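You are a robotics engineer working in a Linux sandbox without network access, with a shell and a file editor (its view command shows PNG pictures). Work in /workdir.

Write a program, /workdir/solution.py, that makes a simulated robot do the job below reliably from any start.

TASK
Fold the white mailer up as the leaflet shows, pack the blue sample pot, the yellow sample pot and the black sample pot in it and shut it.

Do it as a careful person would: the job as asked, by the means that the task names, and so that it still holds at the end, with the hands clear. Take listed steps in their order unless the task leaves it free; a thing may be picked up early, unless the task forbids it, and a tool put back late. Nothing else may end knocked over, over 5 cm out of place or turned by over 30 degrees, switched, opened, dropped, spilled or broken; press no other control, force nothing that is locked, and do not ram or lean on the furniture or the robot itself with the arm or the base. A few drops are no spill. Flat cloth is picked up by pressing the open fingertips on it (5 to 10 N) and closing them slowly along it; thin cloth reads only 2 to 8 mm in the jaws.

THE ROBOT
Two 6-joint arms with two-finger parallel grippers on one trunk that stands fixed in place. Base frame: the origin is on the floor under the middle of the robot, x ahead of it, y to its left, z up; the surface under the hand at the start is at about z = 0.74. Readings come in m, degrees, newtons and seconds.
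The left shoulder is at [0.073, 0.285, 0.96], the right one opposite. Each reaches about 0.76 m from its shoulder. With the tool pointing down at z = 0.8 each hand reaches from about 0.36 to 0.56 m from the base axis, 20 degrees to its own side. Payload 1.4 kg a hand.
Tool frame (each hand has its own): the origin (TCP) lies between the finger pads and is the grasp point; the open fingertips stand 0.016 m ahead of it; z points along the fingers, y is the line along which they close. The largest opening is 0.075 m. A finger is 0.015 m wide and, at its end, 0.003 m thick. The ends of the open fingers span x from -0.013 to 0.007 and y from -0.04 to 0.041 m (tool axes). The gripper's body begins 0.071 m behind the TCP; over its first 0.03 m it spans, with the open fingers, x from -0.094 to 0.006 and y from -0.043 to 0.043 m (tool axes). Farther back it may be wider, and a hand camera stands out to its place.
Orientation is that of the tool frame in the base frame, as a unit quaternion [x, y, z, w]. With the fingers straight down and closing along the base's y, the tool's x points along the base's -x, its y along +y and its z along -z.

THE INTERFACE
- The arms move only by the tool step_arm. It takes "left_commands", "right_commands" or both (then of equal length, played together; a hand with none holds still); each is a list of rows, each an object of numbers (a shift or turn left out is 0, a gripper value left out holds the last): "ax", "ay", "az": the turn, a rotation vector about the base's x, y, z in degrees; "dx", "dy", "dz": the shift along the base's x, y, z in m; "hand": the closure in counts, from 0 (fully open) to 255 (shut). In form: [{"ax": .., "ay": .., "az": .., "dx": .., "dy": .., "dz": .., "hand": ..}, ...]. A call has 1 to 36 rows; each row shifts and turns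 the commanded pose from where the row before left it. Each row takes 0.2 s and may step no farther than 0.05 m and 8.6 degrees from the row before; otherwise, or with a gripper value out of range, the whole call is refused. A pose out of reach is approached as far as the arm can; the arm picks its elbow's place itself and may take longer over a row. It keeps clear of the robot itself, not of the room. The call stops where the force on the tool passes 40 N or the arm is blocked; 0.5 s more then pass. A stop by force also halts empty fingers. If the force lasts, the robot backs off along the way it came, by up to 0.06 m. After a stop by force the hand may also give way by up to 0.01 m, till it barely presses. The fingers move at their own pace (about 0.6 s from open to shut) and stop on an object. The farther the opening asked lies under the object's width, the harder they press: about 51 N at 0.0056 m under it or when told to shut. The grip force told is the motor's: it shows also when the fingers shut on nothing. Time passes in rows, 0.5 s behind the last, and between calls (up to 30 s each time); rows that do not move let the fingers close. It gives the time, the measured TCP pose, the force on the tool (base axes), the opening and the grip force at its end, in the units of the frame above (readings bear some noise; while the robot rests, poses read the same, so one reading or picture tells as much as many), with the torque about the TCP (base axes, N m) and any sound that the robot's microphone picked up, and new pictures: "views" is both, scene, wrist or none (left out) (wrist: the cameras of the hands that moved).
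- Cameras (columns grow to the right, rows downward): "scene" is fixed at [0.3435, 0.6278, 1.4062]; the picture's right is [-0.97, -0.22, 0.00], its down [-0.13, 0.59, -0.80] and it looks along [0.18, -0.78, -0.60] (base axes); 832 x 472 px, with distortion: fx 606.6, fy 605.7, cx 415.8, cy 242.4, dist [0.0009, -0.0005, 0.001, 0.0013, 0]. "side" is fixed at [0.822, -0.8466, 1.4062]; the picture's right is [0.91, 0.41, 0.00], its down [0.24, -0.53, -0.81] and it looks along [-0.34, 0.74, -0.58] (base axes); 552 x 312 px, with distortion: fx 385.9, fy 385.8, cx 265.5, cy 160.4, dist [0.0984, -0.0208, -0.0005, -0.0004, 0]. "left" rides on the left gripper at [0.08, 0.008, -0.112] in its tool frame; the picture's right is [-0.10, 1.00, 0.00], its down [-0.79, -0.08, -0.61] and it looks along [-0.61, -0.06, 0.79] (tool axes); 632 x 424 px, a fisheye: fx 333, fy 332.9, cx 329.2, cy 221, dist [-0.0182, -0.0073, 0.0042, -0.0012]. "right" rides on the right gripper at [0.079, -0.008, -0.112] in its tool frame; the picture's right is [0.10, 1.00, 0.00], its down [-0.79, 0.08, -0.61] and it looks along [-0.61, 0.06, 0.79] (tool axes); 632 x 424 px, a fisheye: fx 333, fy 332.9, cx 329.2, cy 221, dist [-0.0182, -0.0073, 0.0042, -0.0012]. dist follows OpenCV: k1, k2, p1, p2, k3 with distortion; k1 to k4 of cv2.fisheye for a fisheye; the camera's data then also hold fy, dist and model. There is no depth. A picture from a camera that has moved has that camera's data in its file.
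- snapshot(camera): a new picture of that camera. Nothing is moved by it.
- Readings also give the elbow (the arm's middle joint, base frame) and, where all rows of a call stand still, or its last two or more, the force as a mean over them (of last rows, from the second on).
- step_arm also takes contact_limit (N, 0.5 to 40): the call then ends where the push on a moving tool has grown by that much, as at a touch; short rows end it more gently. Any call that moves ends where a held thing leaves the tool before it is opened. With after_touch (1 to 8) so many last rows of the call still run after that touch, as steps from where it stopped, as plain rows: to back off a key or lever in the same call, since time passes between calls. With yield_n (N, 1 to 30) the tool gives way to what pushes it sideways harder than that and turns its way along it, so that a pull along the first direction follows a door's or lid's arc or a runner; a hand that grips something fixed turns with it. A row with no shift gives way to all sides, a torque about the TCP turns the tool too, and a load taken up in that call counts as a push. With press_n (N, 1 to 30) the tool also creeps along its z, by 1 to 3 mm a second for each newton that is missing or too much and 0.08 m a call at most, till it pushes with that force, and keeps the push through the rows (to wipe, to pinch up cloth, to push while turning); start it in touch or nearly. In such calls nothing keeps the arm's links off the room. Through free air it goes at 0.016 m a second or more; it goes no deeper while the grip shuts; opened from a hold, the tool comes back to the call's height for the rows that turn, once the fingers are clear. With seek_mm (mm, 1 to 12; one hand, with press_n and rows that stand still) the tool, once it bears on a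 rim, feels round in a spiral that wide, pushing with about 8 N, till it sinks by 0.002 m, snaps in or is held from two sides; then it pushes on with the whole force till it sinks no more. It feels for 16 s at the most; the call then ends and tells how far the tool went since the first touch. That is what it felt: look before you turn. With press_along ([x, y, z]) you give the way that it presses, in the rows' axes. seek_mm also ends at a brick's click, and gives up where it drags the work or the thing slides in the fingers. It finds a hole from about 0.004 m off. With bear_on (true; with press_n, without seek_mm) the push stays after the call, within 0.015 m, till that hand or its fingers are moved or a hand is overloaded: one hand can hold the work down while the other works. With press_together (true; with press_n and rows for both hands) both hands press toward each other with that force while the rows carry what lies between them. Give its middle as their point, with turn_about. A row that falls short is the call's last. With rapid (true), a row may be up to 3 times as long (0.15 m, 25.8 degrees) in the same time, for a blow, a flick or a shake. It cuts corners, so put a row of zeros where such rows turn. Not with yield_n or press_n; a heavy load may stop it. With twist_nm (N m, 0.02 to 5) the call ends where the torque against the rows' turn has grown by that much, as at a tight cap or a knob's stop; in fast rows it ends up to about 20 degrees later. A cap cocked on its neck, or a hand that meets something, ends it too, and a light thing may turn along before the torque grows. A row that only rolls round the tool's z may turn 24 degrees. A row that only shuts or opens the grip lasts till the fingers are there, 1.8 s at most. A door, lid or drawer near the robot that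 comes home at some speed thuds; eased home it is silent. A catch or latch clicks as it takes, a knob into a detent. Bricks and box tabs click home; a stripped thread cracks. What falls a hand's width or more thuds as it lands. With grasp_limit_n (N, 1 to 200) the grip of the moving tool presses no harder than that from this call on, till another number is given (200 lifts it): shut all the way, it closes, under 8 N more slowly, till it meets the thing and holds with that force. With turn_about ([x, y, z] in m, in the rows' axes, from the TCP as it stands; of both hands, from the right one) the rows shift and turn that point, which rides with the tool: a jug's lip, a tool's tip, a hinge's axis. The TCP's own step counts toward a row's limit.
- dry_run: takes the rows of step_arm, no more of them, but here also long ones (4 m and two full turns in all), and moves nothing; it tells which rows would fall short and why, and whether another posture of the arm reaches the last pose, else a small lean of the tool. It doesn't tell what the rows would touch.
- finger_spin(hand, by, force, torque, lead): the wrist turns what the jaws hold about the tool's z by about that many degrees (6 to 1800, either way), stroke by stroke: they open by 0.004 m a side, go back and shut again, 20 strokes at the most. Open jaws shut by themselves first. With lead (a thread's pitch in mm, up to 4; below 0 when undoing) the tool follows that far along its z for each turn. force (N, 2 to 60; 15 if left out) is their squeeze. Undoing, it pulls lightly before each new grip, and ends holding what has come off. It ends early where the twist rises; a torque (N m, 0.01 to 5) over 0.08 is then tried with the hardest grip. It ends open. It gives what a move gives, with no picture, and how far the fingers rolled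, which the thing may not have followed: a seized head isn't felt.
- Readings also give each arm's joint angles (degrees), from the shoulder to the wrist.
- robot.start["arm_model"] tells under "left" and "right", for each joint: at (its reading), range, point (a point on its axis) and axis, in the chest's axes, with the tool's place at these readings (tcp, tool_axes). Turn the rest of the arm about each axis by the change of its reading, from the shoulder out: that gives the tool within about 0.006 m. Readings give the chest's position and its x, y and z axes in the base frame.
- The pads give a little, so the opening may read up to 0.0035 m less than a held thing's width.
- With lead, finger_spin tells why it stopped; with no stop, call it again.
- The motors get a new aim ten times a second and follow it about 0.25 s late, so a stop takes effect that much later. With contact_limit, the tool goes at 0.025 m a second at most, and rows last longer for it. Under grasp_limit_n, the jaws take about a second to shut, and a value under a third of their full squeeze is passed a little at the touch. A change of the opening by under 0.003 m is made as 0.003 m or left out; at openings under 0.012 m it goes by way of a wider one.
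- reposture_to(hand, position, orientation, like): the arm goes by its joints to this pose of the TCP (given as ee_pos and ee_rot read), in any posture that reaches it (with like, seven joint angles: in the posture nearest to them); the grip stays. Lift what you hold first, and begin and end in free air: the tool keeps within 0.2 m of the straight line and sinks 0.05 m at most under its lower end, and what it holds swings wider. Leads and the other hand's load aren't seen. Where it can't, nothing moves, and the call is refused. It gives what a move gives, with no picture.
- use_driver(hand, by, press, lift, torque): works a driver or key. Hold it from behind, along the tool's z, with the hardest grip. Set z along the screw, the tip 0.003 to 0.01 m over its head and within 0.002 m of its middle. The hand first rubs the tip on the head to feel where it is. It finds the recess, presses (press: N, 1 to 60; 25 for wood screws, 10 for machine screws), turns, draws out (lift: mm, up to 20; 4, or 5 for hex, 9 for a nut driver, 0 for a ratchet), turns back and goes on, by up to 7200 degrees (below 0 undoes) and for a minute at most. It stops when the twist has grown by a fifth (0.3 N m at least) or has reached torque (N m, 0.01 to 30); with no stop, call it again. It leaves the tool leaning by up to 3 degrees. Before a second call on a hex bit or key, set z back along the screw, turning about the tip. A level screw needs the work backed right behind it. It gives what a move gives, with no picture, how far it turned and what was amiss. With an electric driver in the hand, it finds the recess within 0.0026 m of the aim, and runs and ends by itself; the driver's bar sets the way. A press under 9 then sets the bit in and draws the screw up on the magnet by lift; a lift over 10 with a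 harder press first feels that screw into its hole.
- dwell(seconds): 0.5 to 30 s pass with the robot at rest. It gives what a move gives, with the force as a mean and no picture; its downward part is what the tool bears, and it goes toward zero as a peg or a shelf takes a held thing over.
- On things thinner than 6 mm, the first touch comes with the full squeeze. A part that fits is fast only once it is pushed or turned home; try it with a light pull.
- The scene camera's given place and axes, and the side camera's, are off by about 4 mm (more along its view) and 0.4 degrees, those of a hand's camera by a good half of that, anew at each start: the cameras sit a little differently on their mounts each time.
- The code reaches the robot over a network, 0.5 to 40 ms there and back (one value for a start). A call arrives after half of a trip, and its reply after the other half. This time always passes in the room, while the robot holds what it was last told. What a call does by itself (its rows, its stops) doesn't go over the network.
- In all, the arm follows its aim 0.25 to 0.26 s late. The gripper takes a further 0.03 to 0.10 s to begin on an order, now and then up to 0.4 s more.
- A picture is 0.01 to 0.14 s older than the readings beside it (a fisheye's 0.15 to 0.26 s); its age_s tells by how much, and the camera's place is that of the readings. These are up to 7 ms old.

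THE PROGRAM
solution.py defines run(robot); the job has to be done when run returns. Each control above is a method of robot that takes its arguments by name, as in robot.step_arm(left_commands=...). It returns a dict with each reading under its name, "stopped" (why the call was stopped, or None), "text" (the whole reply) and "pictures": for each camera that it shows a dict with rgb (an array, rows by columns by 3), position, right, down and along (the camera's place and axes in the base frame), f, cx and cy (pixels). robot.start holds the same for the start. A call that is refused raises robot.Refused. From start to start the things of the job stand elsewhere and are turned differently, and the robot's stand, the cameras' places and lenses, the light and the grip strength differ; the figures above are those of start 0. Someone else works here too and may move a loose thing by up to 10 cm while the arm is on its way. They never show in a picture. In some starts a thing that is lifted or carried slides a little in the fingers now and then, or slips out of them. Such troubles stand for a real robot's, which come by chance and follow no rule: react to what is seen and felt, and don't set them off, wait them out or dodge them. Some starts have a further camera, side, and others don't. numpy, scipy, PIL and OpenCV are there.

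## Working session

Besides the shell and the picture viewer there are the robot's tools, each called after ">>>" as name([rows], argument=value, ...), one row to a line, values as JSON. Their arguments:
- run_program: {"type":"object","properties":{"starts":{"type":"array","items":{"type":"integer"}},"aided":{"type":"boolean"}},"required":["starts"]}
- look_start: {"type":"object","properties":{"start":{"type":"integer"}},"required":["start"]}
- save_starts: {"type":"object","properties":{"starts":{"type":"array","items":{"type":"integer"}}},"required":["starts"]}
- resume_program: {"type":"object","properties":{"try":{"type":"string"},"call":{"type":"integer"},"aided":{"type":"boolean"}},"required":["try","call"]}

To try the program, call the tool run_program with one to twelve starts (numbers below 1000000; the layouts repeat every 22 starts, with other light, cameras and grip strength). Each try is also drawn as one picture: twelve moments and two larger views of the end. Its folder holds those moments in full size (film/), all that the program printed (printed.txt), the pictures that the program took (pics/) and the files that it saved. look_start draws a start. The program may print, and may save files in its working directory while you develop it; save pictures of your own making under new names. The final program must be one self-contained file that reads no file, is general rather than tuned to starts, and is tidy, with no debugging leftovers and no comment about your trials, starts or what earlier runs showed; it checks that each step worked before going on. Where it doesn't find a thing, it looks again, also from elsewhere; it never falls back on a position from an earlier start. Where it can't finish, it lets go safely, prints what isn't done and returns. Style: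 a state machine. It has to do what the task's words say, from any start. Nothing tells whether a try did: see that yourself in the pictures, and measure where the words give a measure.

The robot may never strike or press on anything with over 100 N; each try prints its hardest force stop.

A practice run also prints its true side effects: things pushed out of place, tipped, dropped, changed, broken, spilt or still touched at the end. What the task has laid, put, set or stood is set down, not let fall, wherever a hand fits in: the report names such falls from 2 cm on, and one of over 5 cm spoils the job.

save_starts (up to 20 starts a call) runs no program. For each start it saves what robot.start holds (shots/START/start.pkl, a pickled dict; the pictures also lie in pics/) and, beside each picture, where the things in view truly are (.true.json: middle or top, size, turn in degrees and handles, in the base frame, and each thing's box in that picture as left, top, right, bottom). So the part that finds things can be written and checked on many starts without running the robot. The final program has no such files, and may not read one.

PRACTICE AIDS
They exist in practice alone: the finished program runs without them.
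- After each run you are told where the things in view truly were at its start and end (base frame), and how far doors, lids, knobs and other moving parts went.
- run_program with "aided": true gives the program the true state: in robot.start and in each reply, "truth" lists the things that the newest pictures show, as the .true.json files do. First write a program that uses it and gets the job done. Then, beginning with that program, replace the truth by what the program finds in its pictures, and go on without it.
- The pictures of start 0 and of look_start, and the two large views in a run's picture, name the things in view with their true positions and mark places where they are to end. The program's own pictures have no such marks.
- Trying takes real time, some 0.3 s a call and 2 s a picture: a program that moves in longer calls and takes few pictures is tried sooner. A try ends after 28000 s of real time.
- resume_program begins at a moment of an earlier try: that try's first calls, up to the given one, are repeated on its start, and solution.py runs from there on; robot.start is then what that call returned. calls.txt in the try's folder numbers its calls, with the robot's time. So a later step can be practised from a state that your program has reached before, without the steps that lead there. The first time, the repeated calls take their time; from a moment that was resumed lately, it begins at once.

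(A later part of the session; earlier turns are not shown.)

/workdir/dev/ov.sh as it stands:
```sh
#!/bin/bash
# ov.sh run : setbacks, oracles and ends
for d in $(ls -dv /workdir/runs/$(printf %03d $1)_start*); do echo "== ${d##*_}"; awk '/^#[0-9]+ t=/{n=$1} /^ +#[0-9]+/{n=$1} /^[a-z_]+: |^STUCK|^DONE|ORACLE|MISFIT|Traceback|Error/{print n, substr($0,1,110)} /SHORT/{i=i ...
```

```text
truly, at the end (base frame, m): white mailer middle [0.443, 0.053, 0.741], turned -81.0 degrees; blue sample pot middle [0.457, 0.086, 0.755], turned -97.0 degrees; white mailer inside top [0.447, 0.054, 0.743], turned -81.0 degrees; yellow sample pot middle [0.468, 0.029, 0.755], turned -91.0 degrees; black sample pot middle [0.419, 0.052, 0.755], turned 54.0 degrees; white mailer left wall top middle [0.429, 0.142, 0.805], turned to 79.7 degrees (shut 90.0, open 0.0); white mailer left front ear middle [0.395, 0.137, 0.772], turned to 89.6 degrees (shut 90.0, open 0.0); white mailer left outer wall middle [0.428, 0.146, 0.773], turned to 89.6 degrees (shut 90.0, open 0.0); white mailer left inner wall middle [0.429, 0.139, 0.775], turned to 99.6 degrees (shut 90.0, open 0.0); white mailer left lid wing middle [0.431, 0.129, 0.779], turned to 103.2 degrees (shut 90.0, open 0.0); white mailer left back ear middle [0.462, 0.148, 0.771], turned to 89.6 degrees (shut 90.0, open 0.0); white mailer lid middle [0.444, 0.053, 0.802], turned to 91.0 degrees (shut 90.0, open 0.0); white mailer front wall middle [0.382, 0.044, 0.773], turned to 89.2 degrees (shut 90.0, open 0.0); white mailer tuck flap middle [0.385, 0.044, 0.772], turned to 88.6 degrees (shut 90.0, open 0.0); white mailer right front ear middle [0.424, -0.041, 0.772], turned to 89.5 degrees (shut 90.0, open 0.0); white mailer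 right wall top middle [0.458, -0.036, 0.805], turned to 80.9 degrees (shut 90.0, open 0.0)
truly, parts that move: white mailer left inner wall turns from 90 (shut) to 0 (open) degrees: 0 at the start, 0 to 109.5 on the way, 99.6 at the end; white mailer left wall top turns from 90 (shut) to 0 (open) degrees: 0 at the start, 0 to 97.8 on the way, 79.7 at the end; white mailer left outer wall turns from 90 (shut) to 0 (open) degrees: 0 at the start, 0 to 90.4 on the way, 89.6 at the end; white mailer left back ear turns from 90 (shut) to 0 (open) degrees: 0 at the start, 0 to 153.8 on the way, 89.6 at the end; white mailer left front ear turns from 90 (shut) to 0 (open) degrees: -0 at the start, -28.7 to 150.2 on the way, 89.6 at the end; white mailer left lid wing turns from 90 (shut) to 0 (open) degrees: 0 at the start, 0 to 172 on the way, 103.2 at the end; white mailer back wall turns from 90 (shut) to 0 (open) degrees: -0 at the start, -0.3 to 91.2 on the way, 91.2 at the end; white mailer front wall turns from 90 (shut) to 0 (open) degrees: 0 at the start, 0 to 148.7 on the way, 89.2 at the end
DONE #434 t=820 real=1230 end

start 105: the program ran to its end; ended at 230 s after 171 calls; force stops 0; side effects: none; picture: runs/114_start105/film.png
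truly, at the start (base frame, m): white mailer middle [0.447, 0.221, 0.741], turned 85.0 degrees; blue sample pot middle [0.26, 0.443, 0.752], turned 153.0 degrees; white mailer inside top [0.443, 0.222, 0.743], turned 85.0 degrees; yellow sample pot middle [0.435, -0.225, 0.752], turned -123.0 degrees; black sample pot middle [0.592, -0.187, 0.752], turned 147.0 degrees; white mailer lid middle [0.263, 0.236, 0.741], turned to -0.0 degrees (shut 90.0, open 0.0); white mailer back wall middle [0.354, 0.229, 0.741], turned to -0.0 degrees (shut 90.0, open 0.0); white mailer right lid wing middle [0.27, 0.341, 0.741], turned to 0.0 degrees (shut 90.0, open 0.0); white mailer right back ear middle [0.365, 0.346, 0.741], turned to 0.0 degrees (shut 90.0, open 0.0); white mailer tuck flap middle [0.176, 0.243, 0.741], turned to -0.0 degrees (shut 90.0, open 0.0); white mailer left lid wing middle [0.253, 0.131, 0.741], turned to 0.0 degrees (shut 90.0, open 0.0); white mailer left inner wall middle [0.431, 0.028, 0.741], turned to 0.0 degrees (shut 90.0, open 0.0); white mailer left back ear middle [0.346, 0.112, 0.741], turned to 0.0 degrees (shut 90.0, open 0.0); white mailer left wall top middle [0.434, 0.062, 0.741], turned to 0.0 degrees (shut 90.0, open 0.0); white mailer right outer wall middle [0.457, 0.346, 0.741], turned to 0.0 degrees (shut 90.0, open 0.0); white mailer right wall top middle [0.46, 0.381, 0.741], turned to 0.0 degrees (shut 90.0, open 0.0)
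truly, at the end (base frame, m): white mailer middle [0.447, 0.221, 0.741], turned 85.0 degrees; blue sample pot middle [0.545, 0.497, 0.752], turned 107.0 degrees; white mailer inside top [0.443, 0.222, 0.743], turned 85.0 degrees; yellow sample pot middle [0.581, -0.413, 0.752], turned -146.0 degrees; black sample pot middle [0.511, -0.439, 0.752], turned 118.0 degrees; white mailer right back ear middle [0.365, 0.346, 0.741], turned to 0.0 degrees (shut 90.0, open 0.0); white mailer right lid wing middle [0.27, 0.341, 0.741], turned to 0.0 degrees (shut 90.0, open 0.0); white mailer back wall middle [0.354, 0.229, 0.741], turned to -0.0 degrees (shut 90.0, open 0.0); white mailer lid middle [0.263, 0.236, 0.741], turned to -0.0 degrees (shut 90.0, open 0.0); white mailer right outer wall middle [0.457, 0.346, 0.741], turned to 0.0 degrees (shut 90.0, open 0.0); white mailer right wall top middle [0.46, 0.381, 0.741], turned to 0.0 degrees (shut 90.0, open 0.0); white mailer right inner wall middle [0.462, 0.415, 0.741], turned to 0.0 degrees (shut 90.0, open 0.0); white mailer tuck flap middle [0.176, 0.243, 0.741], turned to -0.0 degrees (shut 90.0, open 0.0); white mailer right front ear middle [0.548, 0.331, 0.741], turned to -0.0 degrees (shut 90.0, open 0.0); white mailer left lid wing middle [0.253, 0.131, 0.741], turned to 0.0 degrees (shut 90.0, open 0.0); white mailer left back ear middle [0.346, 0.112, 0.741], turned to 0.0 degrees (shut 90.0, open 0.0)
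truly, parts that move: white mailer lid turns from 90 (shut) to 0 (open) degrees: -0 at the start, -0 to -0 on the way, -0 at the end; white mailer back wall turns from 90 (shut) to 0 (open) degrees: -0 at the start, -0 to -0 on the way, -0 at the end; white mailer right lid wing turns from 90 (shut) to 0 (open) degrees: 0 at the start, 0 to 0 on the way, 0 at the end; white mailer right back ear turns from 90 (shut) to 0 (open) degrees: 0 at the start, 0 to 0 on the way, 0 at the end; white mailer tuck flap turns from 90 (shut) to 0 (open) degrees: -0 at the start, -0 to -0 on the way, -0 at the end; white mailer left lid wing turns from 90 (shut) to 0 (open) degrees: 0 at the start, 0 to 0 on the way, 0 at the end; white mailer left inner wall turns from 90 (shut) to 0 (open) degrees: 0 at the start, 0 to 0 on the way, 0 at the end; white mailer left back ear turns from 90 (shut) to 0 (open) degrees: 0 at the start, 0 to 0 on the way, 0 at the end
  #171 anchor right  #171 t=230 real=368 end

start 106: the program ran to its end; ended at 848 s after 453 calls; force stops 0; side effects: none; picture: runs/114_start106/film.png
truly, at the start (base frame, m): white mailer middle [0.472, 0.069, 0.741], turned 161.0 degrees; blue sample pot middle [0.457, 0.253, 0.752], turned 131.0 degrees; white mailer inside top [0.471, 0.065, 0.743], turned 161.0 degrees; yellow sample pot middle [0.656, -0.401, 0.752], turned -163.0 degrees; black sample pot middle [0.444, -0.396, 0.752], turned -121.0 degrees; white mailer right lid wing middle [0.313, -0.073, 0.741], turned to 0.0 degrees (shut 90.0, open 0.0); white mailer tuck flap middle [0.385, -0.189, 0.741], turned to -0.0 degrees (shut 90.0, open 0.0); white mailer lid middle [0.413, -0.106, 0.741], turned to -0.0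 degrees (shut 90.0, open 0.0); white mailer right back ear middle [0.332, 0.02, 0.741], turned to 0.0 degrees (shut 90.0, open 0.0); white mailer back wall middle [0.443, -0.019, 0.741], turned to -0.0 degrees (shut 90.0, open 0.0); white mailer left lid wing middle [0.513, -0.14, 0.741], turned to 0.0 degrees (shut 90.0, open 0.0); white mailer right front ear middle [0.39, 0.194, 0.741], turned to -0.0 degrees (shut 90.0, open 0.0); white mailer right outer wall middle [0.354, 0.109, 0.741], turned to 0.0 degrees (shut 90.0, open 0.0); white mailer left back ear middle [0.554, -0.055, 0.741], turned to 0.0 degrees (shut 90.0, open 0.0); white mailer right wall top middle [0.321, 0.12, 0.741], turned to 0.0 degrees (shut 90.0, open 0.0); white mailer right inner wall middle [0.288, 0.131, 0.741], turned to 0.0 degrees (shut 90.0, open 0.0)
truly, at the end (base frame, m): white mailer middle [0.451, 0.055, 0.741], turned -79.0 degrees; blue sample pot middle [0.465, 0.085, 0.755], turned 150.0 degrees; white mailer inside top [0.455, 0.055, 0.743], turned -79.0 degrees; yellow sample pot middle [0.482, 0.035, 0.755], turned -145.0 degrees; black sample pot middle [0.429, 0.05, 0.755], turned -95.0 degrees; white mailer left wall top middle [0.434, 0.143, 0.805], turned to 80.6 degrees (shut 90.0, open 0.0); white mailer left front ear middle [0.4, 0.136, 0.772], turned to 89.5 degrees (shut 90.0, open 0.0); white mailer left outer wall middle [0.433, 0.146, 0.773], turned to 89.6 degrees (shut 90.0, open 0.0); white mailer left inner wall middle [0.435, 0.139, 0.775], turned to 98.7 degrees (shut 90.0, open 0.0); white mailer left lid wing middle [0.437, 0.13, 0.779], turned to 103.2 degrees (shut 90.0, open 0.0); white mailer left back ear middle [0.467, 0.149, 0.771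], turned to 89.6 degrees (shut 90.0, open 0.0); white mailer lid middle [0.452, 0.055, 0.802], turned to 91.1 degrees (shut 90.0, open 0.0); white mailer front wall middle [0.39, 0.043, 0.773], turned to 89.2 degrees (shut 90.0, open 0.0); white mailer tuck flap middle [0.393, 0.043, 0.772], turned to 88.5 degrees (shut 90.0, open 0.0); white mailer right front ear middle [0.435, -0.04, 0.772], turned to 89.5 degrees (shut 90.0, open 0.0); white mailer right wall top middle [0.468, -0.034, 0.805], turned to 81.7 degrees (shut 90.0, open 0.0)
truly, parts that move: white mailer right lid wing turns from 90 (shut) to 0 (open) degrees: 0 at the start, 0 to 172 on the way, 103.3 at the end; white mailer tuck flap turns from 90 (shut) to 0 (open) degrees: -0 at the start, -0 to 115.2 on the way, 88.5 at the end; white mailer lid turns from 90 (shut) to 0 (open) degrees: -0 at the start, -2 to 91.1 on the way, 91.1 at the end; white mailer right back ear turns from 90 (shut) to 0 (open) degrees: 0 at the start, 0 to 153.7 on the way, 89.6 at the end; white mailer back wall turns from 90 (shut) to 0 (open) degrees: -0 at the start, -0.2 to 91.2 on the way, 91.2 at the end; white mailer left lid wing turns from 90 (shut) to 0 (open) degrees: 0 at the start, -0.5 to 172 on the way, 103.2 at the end; white mailer right front ear turns from 90 (shut) to 0 (open) degrees: -0 at the start, -27.8 to 149.7 on the way, 89.5 at the end; white mailer right outer wall turns from 90 (shut) to 0 (open) degrees: 0 at the start, 0 to 90.4 on the way, 89.6 at the end
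DONE #453 t=848 real=1272 end

start 107: the program ran to its end; ended at 1000 s after 679 calls; force stops 0; side effects: none; picture: runs/114_start107/film.png
truly, at the start (base frame, m): white mailer middle [0.394, -0.077, 0.741], turned -58.0 degrees; blue sample pot middle [0.426, 0.182, 0.752], turned 51.0 degrees; white mailer inside top [0.397, -0.074, 0.743], turned -58.0 degrees; yellow sample pot middle [0.3, -0.312, 0.752], turned 85.0 degrees; black sample pot middle [0.354, -0.438, 0.752], turned 166.0 degrees; white mailer left front ear middle [0.254, -0.025, 0.741], turned to -0.0 degrees (shut 90.0, open 0.0); white mailer left outer wall middle [0.328, 0.03, 0.741], turned to 0.0 degrees (shut 90.0, open 0.0); white mailer left wall top middle [0.31, 0.059, 0.741], turned to 0.0 degrees (shut 90.0, open 0.0); white mailer left inner wall middle [0.291, 0.088, 0.741], turned to 0.0 degrees (shut 90.0, open 0.0); white mailer front wall middle [0.315, -0.126, 0.741], turned to 0.0 degrees (shut 90.0, open 0.0); white mailer left back ear middle [0.41, 0.072, 0.741], turned to 0.0 degrees (shut 90.0, open 0.0); white mailer right front ear middle [0.378, -0.225, 0.741], turned to -0.0 degrees (shut 90.0, open 0.0); white mailer back wall middle [0.473, -0.027, 0.741], turned to -0.0 degrees (shut 90.0, open 0.0); white mailer right outer wall middle [0.46, -0.183, 0.741], turned to 0.0 degrees (shut 90.0, open 0.0); white mailer right wall top middle [0.479, -0.212, 0.741], turned to 0.0 degrees (shut 90.0, open 0.0); white mailer left lid wing middle [0.496, 0.111, 0.741], turned to 0.0 degrees (shut 90.0, open 0.0)
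truly, at the end (base frame, m): white mailer middle [0.397, -0.001, 0.741], turned -85.0 degrees; blue sample pot middle [0.414, 0.03, 0.755], turned 83.0 degrees; white mailer inside top [0.401, -0.001, 0.743], turned -85.0 degrees; yellow sample pot middle [0.419, -0.024, 0.755], turned 92.0 degrees; black sample pot middle [0.354, -0.438, 0.752], turned 166.0 degrees; white mailer left lid wing middle [0.451, 0.109, 0.865], turned to 1.0 degrees (shut 90.0, open 0.0); white mailer left wall top middle [0.39, 0.089, 0.805], turned to 81.4 degrees (shut 90.0, open 0.0); white mailer right lid wing middle [0.47, -0.101, 0.865], turned to 1.0 degrees (shut 90.0, open 0.0); white mailer right wall top middle [0.405, -0.091, 0.805], turned to 81.4 degrees (shut 90.0, open 0.0); white mailer left outer wall middle [0.389, 0.092, 0.773], turned to 89.6 degrees (shut 90.0, open 0.0); white mailer left front ear middle [0.356, 0.086, 0.772], turned to 89.6 degrees (shut 90.0, open 0.0); white mailer right front ear middle [0.372, -0.094, 0.772], turned to 89.6 degrees (shut 90.0, open 0.0); white mailer left inner wall middle [0.39, 0.085, 0.775], turned to 97.8 degrees (shut 90.0, open 0.0); white mailer right outer wall middle [0.406, -0.094, 0.773], turned to 89.6 degrees (shut 90.0, open 0.0); white mailer left back ear middle [0.424, 0.091, 0.772], turned to 89.5 degrees (shut 90.0, open 0.0); white mailer right back ear middle [0.44, -0.088, 0.772], turned to 89.5 degrees (shut 90.0, open 0.0)
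truly, parts that move: white mailer left front ear turns from 90 (shut) to 0 (open) degrees: -0 at the start, -26.4 to 148.8 on the way, 89.6 at the end; white mailer left outer wall turns from 90 (shut) to 0 (open) degrees: 0 at the start, 0 to 90.4 on the way, 89.6 at the end; white mailer left wall top turns from 90 (shut) to 0 (open) degrees: 0 at the start, 0 to 98.3 on the way, 81.4 at the end; white mailer left inner wall turns from 90 (shut) to 0 (open) degrees: 0 at the start, 0 to 110.6 on the way, 97.8 at the end; white mailer front wall turns from 90 (shut) to 0 (open) degrees: 0 at the start, 0 to 147.5 on the way, 90.4 at the end; white mailer left back ear turns from 90 (shut) to 0 (open) degrees: 0 at the start, 0 to 153.5 on the way, 89.5 at the end; white mailer right front ear turns from 90 (shut) to 0 (open) degrees: -0 at the start, -26.4 to 150.2 on the way, 89.6 at the end; white mailer back wall turns from 90 (shut) to 0 (open) degrees: -0 at the start, -0.5 to 89.1 on the way, 89.1 at the end
  #679 anchor right  #679 t=1000 real=1458 end

start 108: the program ran to its end; ended at 934 s after 519 calls; force stops 0; side effects: none; picture: runs/114_start108/film.png
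truly, at the start (base frame, m): white mailer middle [0.555, 0.092, 0.741], turned 79.0 degrees; blue sample pot middle [0.473, 0.445, 0.752], turned 128.0 degrees; white mailer inside top [0.551, 0.092, 0.743], turned 79.0 degrees; yellow sample pot middle [0.563, -0.227, 0.752], turned -98.0 degrees; black sample pot middle [0.657, -0.267, 0.752], turned 25.0 degrees; white mailer lid middle [0.374, 0.127, 0.741], turned to -0.0 degrees (shut 90.0, open 0.0); white mailer tuck flap middle [0.288, 0.144, 0.741], turned to -0.0 degrees (shut 90.0, open 0.0); white mailer right lid wing middle [0.393, 0.231, 0.741], turned to 0.0 degrees (shut 90.0, open 0.0); white mailer left lid wing middle [0.353, 0.024, 0.741], turned to 0.0 degrees (shut 90.0, open 0.0); white mailer back wall middle [0.463, 0.109, 0.741], turned to -0.0 degrees (shut 90.0, open 0.0); white mailer left back ear middle [0.442, -0.006, 0.741], turned to 0.0 degrees (shut 90.0, open 0.0); white mailer right back ear middle [0.487, 0.224, 0.741], turned to 0.0 degrees (shut 90.0, open 0.0); white mailer left inner wall middle [0.518, -0.099, 0.741], turned to 0.0 degrees (shut 90.0, open 0.0); white mailer left wall top middle [0.524, -0.065, 0.741], turned to 0.0 degrees (shut 90.0, open 0.0); white mailer left outer wall middle [0.531, -0.031, 0.741], turned to 0.0 degrees (shut 90.0, open 0.0); white mailer right outer wall middle [0.579, 0.214, 0.741], turned to 0.0 degrees (shut 90.0, open 0.0)
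truly, at the end (base frame, m): white mailer middle [0.455, 0.039, 0.741], turned -80.0 degrees; blue sample pot middle [0.465, 0.073, 0.755], turned 117.0 degrees; white mailer inside top [0.459, 0.039, 0.743], turned -80.0 degrees; yellow sample pot middle [0.476, 0.014, 0.755], turned -116.0 degrees; black sample pot middle [0.429, 0.033, 0.755], turned 33.0 degrees; white mailer left wall top middle [0.44, 0.127, 0.805], turned to 80.2 degrees (shut 90.0, open 0.0); white mailer left front ear middle [0.406, 0.121, 0.772], turned to 89.5 degrees (shut 90.0, open 0.0); white mailer left outer wall middle [0.439, 0.131, 0.773], turned to 89.6 degrees (shut 90.0, open 0.0); white mailer left inner wall middle [0.44, 0.124, 0.775], turned to 99.0 degrees (shut 90.0, open 0.0); white mailer left lid wing middle [0.442, 0.114, 0.779], turned to 103.2 degrees (shut 90.0, open 0.0); white mailer left back ear middle [0.473, 0.133, 0.771], turned to 89.6 degrees (shut 90.0, open 0.0); white mailer right front ear middle [0.437, -0.056, 0.772], turned to 89.5 degrees (shut 90.0, open 0.0); white mailer lid middle [0.456, 0.039, 0.802], turned to 91.1 degrees (shut 90.0, open 0.0); white mailer front wall middle [0.394, 0.028, 0.773], turned to 89.2 degrees (shut 90.0, open 0.0); white mailer tuck flap middle [0.397, 0.028, 0.772], turned to 88.5 degrees (shut 90.0, open 0.0); white mailer right wall top middle [0.471, -0.05, 0.805], turned to 82.3 degrees (shut 90.0, open 0.0)
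truly, parts that move: white mailer lid turns from 90 (shut) to 0 (open) degrees: -0 at the start, -1.6 to 91.1 on the way, 91.1 at the end; white mailer tuck flap turns from 90 (shut) to 0 (open) degrees: -0 at the start, -0 to 115.2 on the way, 88.5 at the end; white mailer right lid wing turns from 90 (shut) to 0 (open) degrees: 0 at the start, 0 to 172 on the way, 103.3 at the end; white mailer left lid wing turns from 90 (shut) to 0 (open) degrees: 0 at the start, 0 to 172 on the way, 103.2 at the end; white mailer back wall turns from 90 (shut) to 0 (open) degrees: -0 at the start, -0.4 to 91.2 on the way, 91.2 at the end; white mailer left back ear turns from 90 (shut) to 0 (open) degrees: 0 at the start, 0 to 153.4 on the way, 89.6 at the end; white mailer right back ear turns from 90 (shut) to 0 (open) degrees: 0 at the start, 0 to 153.6 on the way, 89.6 at the end; white mailer left inner wall turns from 90 (shut) to 0 (open) degrees: 0 at the start, 0 to 110.1 on the way, 99 at the end
DONE #519 t=934 real=1470 end

start 109: the program ran to its end; ended at 901 s after 524 calls; force stops 0; side effects: none; picture: runs/114_start109/film.png
truly, at the start (base frame, m): white mailer middle [0.446, -0.058, 0.741], turned 4.0 degrees; blue sample pot middle [0.27, 0.347, 0.752], turned 133.0 degrees; white mailer inside top [0.445, -0.054, 0.743], turned 4.0 degrees; yellow sample pot middle [0.394, -0.329, 0.752], turned -12.0 degrees; black sample pot middle [0.429, -0.26, 0.752], turned -172.0 degrees; white mailer left front ear middle [0.334, -0.157, 0.741], turned to -0.0 degrees (shut 90.0, open 0.0); white mailer front wall middle [0.452, -0.151, 0.741], turned to 0.0 degrees (shut 90.0, open 0.0); white mailer left lid wing middle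 [0.329, 0.12, 0.741], turned to 0.0 degrees (shut 90.0, open 0.0); white mailer left back ear middle [0.323, 0.026, 0.741], turned to 0.0 degrees (shut 90.0, open 0.0); white mailer left outer wall middle [0.321, -0.066, 0.741], turned to 0.0 degrees (shut 90.0, open 0.0); white mailer left wall top middle [0.286, -0.068, 0.741], turned to 0.0 degrees (shut 90.0, open 0.0); white mailer left inner wall middle [0.252, -0.07, 0.741], turned to 0.0 degrees (shut 90.0, open 0.0); white mailer lid middle [0.434, 0.126, 0.741], turned to -0.0 degrees (shut 90.0, open 0.0); white mailer right front ear middle [0.569, -0.142, 0.741], turned to -0.0 degrees (shut 90.0, open 0.0); white mailer back wall middle [0.44, 0.035, 0.741], turned to -0.0 degrees (shut 90.0, open 0.0); white mailer tuck flap middle [0.429, 0.213, 0.741], turned to -0.0 degrees (shut 90.0, open 0.0)
truly, at the end (base frame, m): white mailer middle [0.458, 0.045, 0.741], turned -80.0 degrees; blue sample pot middle [0.477, 0.077, 0.755], turned 96.0 degrees; yellow sample pot middle [0.487, 0.026, 0.755], turned 29.0 degrees; black sample pot middle [0.433, 0.041, 0.755], turned -166.0 degrees; white mailer left wall top middle [0.442, 0.134, 0.805], turned to 80.3 degrees (shut 90.0, open 0.0); white mailer left front ear middle [0.408, 0.128, 0.772], turned to 89.5 degrees (shut 90.0, open 0.0); white mailer left outer wall middle [0.441, 0.138, 0.773], turned to 89.6 degrees (shut 90.0, open 0.0); white mailer left inner wall middle [0.443, 0.131, 0.775], turned to 99.0 degrees (shut 90.0, open 0.0); white mailer left lid wing middle [0.444, 0.121, 0.779], turned to 103.2 degrees (shut 90.0, open 0.0); white mailer left back ear middle [0.475, 0.14, 0.771], turned to 89.6 degrees (shut 90.0, open 0.0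); white mailer lid middle [0.458, 0.045, 0.802], turned to 91.0 degrees (shut 90.0, open 0.0); white mailer front wall middle [0.397, 0.035, 0.773], turned to 89.2 degrees (shut 90.0, open 0.0); white mailer tuck flap middle [0.399, 0.035, 0.772], turned to 88.6 degrees (shut 90.0, open 0.0); white mailer right front ear middle [0.439, -0.049, 0.772], turned to 89.5 degrees (shut 90.0, open 0.0); white mailer right wall top middle [0.473, -0.043, 0.805], turned to 81.1 degrees (shut 90.0, open 0.0); white mailer right outer wall middle [0.474, -0.047, 0.773], turned to 89.6 degrees (shut 90.0, open 0.0)
truly, parts that move: white mailer left front ear turns from 90 (shut) to 0 (open) degrees: -0 at the start, -28 to 150.9 on the way, 89.5 at the end; white mailer front wall turns from 90 (shut) to 0 (open) degrees: 0 at the start, 0 to 148.5 on the way, 89.2 at the end; white mailer left lid wing turns from 90 (shut) to 0 (open) degrees: 0 at the start, 0 to 172 on the way, 103.2 at the end; white mailer left back ear turns from 90 (shut) to 0 (open) degrees: 0 at the start, 0 to 153.7 on the way, 89.6 at the end; white mailer left outer wall turns from 90 (shut) to 0 (open) degrees: 0 at the start, 0 to 90.4 on the way, 89.6 at the end; white mailer left wall top turns from 90 (shut) to 0 (open) degrees: 0 at the start, 0 to 98.3 on the way, 80.3 at the end; white mailer left inner wall turns from 90 (shut) to 0 (open) degrees: 0 at the start, 0 to 110.5 on the way, 99 at the end; white mailer lid turns from 90 (shut) to 0 (open) degrees: -0 at the start, -1.9 to 91 on the way, 91 at the end
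DONE #524 t=901 real=1402 end

start 119: the program ran to its end; ended at 855 s after 466 calls; force stops 0; side effects: none; picture: runs/114_start119/film.png
truly, at the start (base frame, m): white mailer middle [0.367, -0.077, 0.741], turned -57.0 degrees; blue sample pot middle [0.37, 0.309, 0.752], turned -81.0 degrees; white mailer inside top [0.37, -0.074, 0.743], turned -57.0 degrees; yellow sample pot middle [0.583, -0.261, 0.752], turned -25.0 degrees; black sample pot middle [0.548, -0.378, 0.752], turned 2.0 degrees; white mailer left outer wall middle [0.298, 0.028, 0.741], turned to 0.0 degrees (shut 90.0, open 0.0); white mailer left wall top middle [0.279, 0.057, 0.741], turned to 0.0 degrees (shut 90.0, open 0.0); white mailer left inner wall middle [0.26, 0.086, 0.741], turned to 0.0 degrees (shut 90.0, open 0.0); white mailer left front ear middle [0.226, -0.029, 0.741], turned to -0.0 degrees (shut 90.0, open 0.0); white mailer left back ear middle [0.379, 0.072, 0.741], turned to 0.0 degrees (shut 90.0, open 0.0); white mailer front wall middle [0.29, -0.128, 0.741], turned to 0.0 degrees (shut 90.0, open 0.0); white mailer back wall middle [0.445, -0.025, 0.741], turned to -0.0 degrees (shut 90.0, open 0.0); white mailer left lid wing middle [0.464, 0.113, 0.741], turned to 0.0 degrees (shut 90.0, open 0.0); white mailer lid middle [0.521, 0.025, 0.741], turned to -0.0 degrees (shut 90.0, open 0.0); white mailer right front ear middle [0.355, -0.225, 0.741], turned to -0.0 degrees (shut 90.0, open 0.0); white mailer right outer wall middle [0.436, -0.181, 0.741], turned to 0.0 degrees (shut 90.0, open 0.0)
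truly, at the end (base frame, m): white mailer middle [0.451, 0.039, 0.741], turned -90.0 degrees; blue sample pot middle [0.463, 0.073, 0.755], turned -80.0 degrees; white mailer inside top [0.455, 0.039, 0.743], turned -90.0 degrees; yellow sample pot middle [0.469, 0.011, 0.755], turned -30.0 degrees; black sample pot middle [0.426, 0.039, 0.755], turned 13.0 degrees; white mailer left wall top middle [0.452, 0.129, 0.805], turned to 82.3 degrees (shut 90.0, open 0.0); white mailer left front ear middle [0.417, 0.129, 0.772], turned to 89.5 degrees (shut 90.0, open 0.0); white mailer left outer wall middle [0.452, 0.132, 0.773], turned to 89.6 degrees (shut 90.0, open 0.0); white mailer left inner wall middle [0.452, 0.125, 0.774], turned to 97.0 degrees (shut 90.0, open 0.0); white mailer left lid wing middle [0.452, 0.116, 0.779], turned to 103.2 degrees (shut 90.0, open 0.0); white mailer left back ear middle [0.485, 0.129, 0.771], turned to 89.6 degrees (shut 90.0, open 0.0); white mailer front wall middle [0.389, 0.039, 0.773], turned to 89.2 degrees (shut 90.0, open 0.0); white mailer tuck flap middle [0.392, 0.039, 0.772], turned to 88.6 degrees (shut 90.0, open 0.0); white mailer lid middle [0.452, 0.039, 0.802], turned to 91.0 degrees (shut 90.0, open 0.0); white mailer right wall top middle [0.451, -0.051, 0.805], turned to 80.7 degrees (shut 90.0, open 0.0); white mailer right front ear middle [0.417, -0.051, 0.772], turned to 89.5 degrees (shut 90.0, open 0.0)
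truly, parts that move: white mailer left outer wall turns from 90 (shut) to 0 (open) degrees: 0 at the start, 0 to 90.4 on the way, 89.6 at the end; white mailer left wall top turns from 90 (shut) to 0 (open) degrees: 0 at the start, 0 to 98.1 on the way, 82.3 at the end; white mailer left inner wall turns from 90 (shut) to 0 (open) degrees: 0 at the start, 0 to 110.7 on the way, 97 at the end; white mailer left front ear turns from 90 (shut) to 0 (open) degrees: -0 at the start, -22.5 to 149 on the way, 89.5 at the end; white mailer left back ear turns from 90 (shut) to 0 (open) degrees: 0 at the start, 0 to 153.4 on the way, 89.6 at the end; white mailer front wall turns from 90 (shut) to 0 (open) degrees: 0 at the start, 0 to 146.2 on the way, 89.2 at the end; white mailer back wall turns from 90 (shut) to 0 (open) degrees: -0 at the start, -0.2 to 91.2 on the way, 91.2 at the end; white mailer left lid wing turns from 90 (shut) to 0 (open) degrees: 0 at the start, -1.5 to 172 on the way, 103.2 at the end
DONE #466 t=855 real=1331 end
```

```bash
cd /workdir; dev/ov.sh 114 2>&1 | cut -c1-220 | head -80
```

```text
== start99
#378 pack_pots: the yellow pot is not in the jaws
#481   MISFIT lW 84/103 rW 81/103 pose[-1.8 -5.9 -0.4]
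#493   MISFIT lW 84/103 pose[-1.3 -6.6 -0.5]
#494 DONE
== start100
#95 clear_pots: the yellow pot is not in the jaws
#386   MISFIT low 48/36 
#505   MISFIT lW 84/103 rW 84/103 
#506 DONE
== start101
#184   MISFIT rfe 1/-12 
#325   MISFIT lbe 94/82 
#465   MISFIT lW 84/103 rW 84/103 
#466 DONE
== start102
#681 STUCK survey it kept failing
== start103
#463   MISFIT rW 72/103 
#464 DONE
== start104
#150   MISFIT lfe 0/-12 rfe 0/-12 
#158   MISFIT rfe -0/-12 
#306   MISFIT lwt 37/20 
#433   MISFIT rW 71/103 
#434 DONE
== start105
#163 STUCK turn_blank the blank is out of reach
== start106
#452   MISFIT lW 96/103 rW 72/103 
#453 DONE
== start107
#399 pack_pots: the blue pot is not in the jaws
#458 pack_pots: the black pot is not where it was seen
    x7
#671 STUCK pack_pots it kept failing
== start108
#233   MISFIT rfe 2/-12 
#236   MISFIT rfe 1/-12 
    x4
#319 ! left hand SHORT: row 14 (row 14: joint 4 at its end (1 is at the shoulder); short by 0.003 m and 6.0 degrees)
#506   MISFIT lW 84/103 rW 84/103 
#518   MISFIT rW 71/103 
#519 DONE
== start109
#169   MISFIT rfe 0/-12 
#372 pack_pots: the pot slipped out
#408 pack_pots: the yellow pot is not in the jaws
#523   MISFIT lW 84/103 rW 70/103 
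#524 DONE
== start119
#362 pack_pots: the yellow pot is not in the jaws
#465   MISFIT lW 84/103 rW 84/103 
#466 DONE
```

```bash
cd /workdir; wc -l src/*; for s in 102 105 107; do echo "--- $s"; grep -n '== ' runs/114_start$s/log.txt | cut -c1-200 | head -60; done
```

```text
  249 src/p1_geometry.py
  264 src/p2_vision.py
  337 src/p3_robot.py
 1054 src/p4_job.py
 1904 total
--- 102
1:#0 t=0 real=0 == survey right
3:#2 t=2 real=12 == calibrate right
40:#68 t=103 real=151 == survey right
42:#70 t=104 real=158 == calibrate right
79:#136 t=204 real=284 == survey right
81:#138 t=205 real=290 == calibrate right
118:#204 t=306 real=405 == survey right
120:#206 t=306 real=410 == calibrate right
157:#272 t=406 real=524 == survey right
159:#274 t=407 real=528 == calibrate right
196:#340 t=506 real=638 == survey right
198:#342 t=507 real=642 == calibrate right
235:#408 t=607 real=750 == survey right
237:#410 t=608 real=755 == calibrate right
274:#476 t=708 real=862 == survey right
276:#478 t=709 real=867 == calibrate right
313:#544 t=809 real=979 == survey right
315:#546 t=810 real=983 == calibrate right
352:#612 t=910 real=1104 == survey right
354:#614 t=910 real=1108 == calibrate right
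--- 105
1:#0 t=0 real=0 == survey right
3:#2 t=2 real=10 == calibrate right
42:#71 t=105 real=147 == clear_pots right
55:#98 t=142 real=218 == clear_pots right
68:#125 t=176 real=284 == clear_pots right
81:#152 t=211 real=341 == clear_pots right
85:#160 t=215 real=355 == turn_blank right
--- 107
1:#0 t=0 real=0 == survey right
4:#6 t=8 real=34 == calibrate right
43:#75 t=122 real=172 == clear_pots right
56:#102 t=160 real=244 == clear_pots right
69:#129 t=193 real=303 == clear_pots right
76:#149 t=210 real=346 == turn_blank right
85:#158 t=228 real=369 == turn_blank right
93:#166 t=240 real=385 == turn_blank right
96:#169 t=242 real=389 == raise_front_wall right
133:#211 t=325 real=500 == face_mailer right
139:#216 t=338 real=516 == face_mailer right
142:#219 t=342 real=522 == fold_back_ear right
171:#252 t=409 real=604 == fold_front_ear right
178:#259 t=435 real=653 == fold_front_ear right
181:#262 t=438 real=661 == crease_side_flap right
192:#272 t=456 real=693 == crease_side_flap right
195:#275 t=458 real=700 == shift_mailer right
199:#278 t=466 real=711 == fold_back_ear left
228:#311 t=534 real=794 == fold_front_ear left
235:#318 t=561 real=842 == fold_front_ear left
238:#321 t=564 real=849 == crease_side_flap left
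249:#331 t=582 real=883 == crease_side_flap left
252:#334 t=584 real=889 == shift_mailer left
256:#337 t=591 real=900 == raise_back_wall right
268:#349 t=615 real=937 == roll_side right
278:#359 t=636 real=977 == latch_side right
285:#365 t=649 real=1000 == roll_side left
300:#381 t=675 real=1046 == latch_side left
311:#391 t=695 real=1081 == pack_pots right
327:#407 t=718 real=1103 == pack_pots right
345:#440 t=762 real=1163 == pack_pots right
357:#453 t=786 real=1187 == pack_pots right
371:#467 t=803 real=1202 == pack_pots right
391:#501 t=835 real=1244 == pack_pots right
411:#535 t=866 real=1281 == pack_pots right
431:#569 t=898 real=1324 == pack_pots right
451:#603 t=930 real=1367 == pack_pots right
471:#637 t=961 real=1409 == pack_pots right
```

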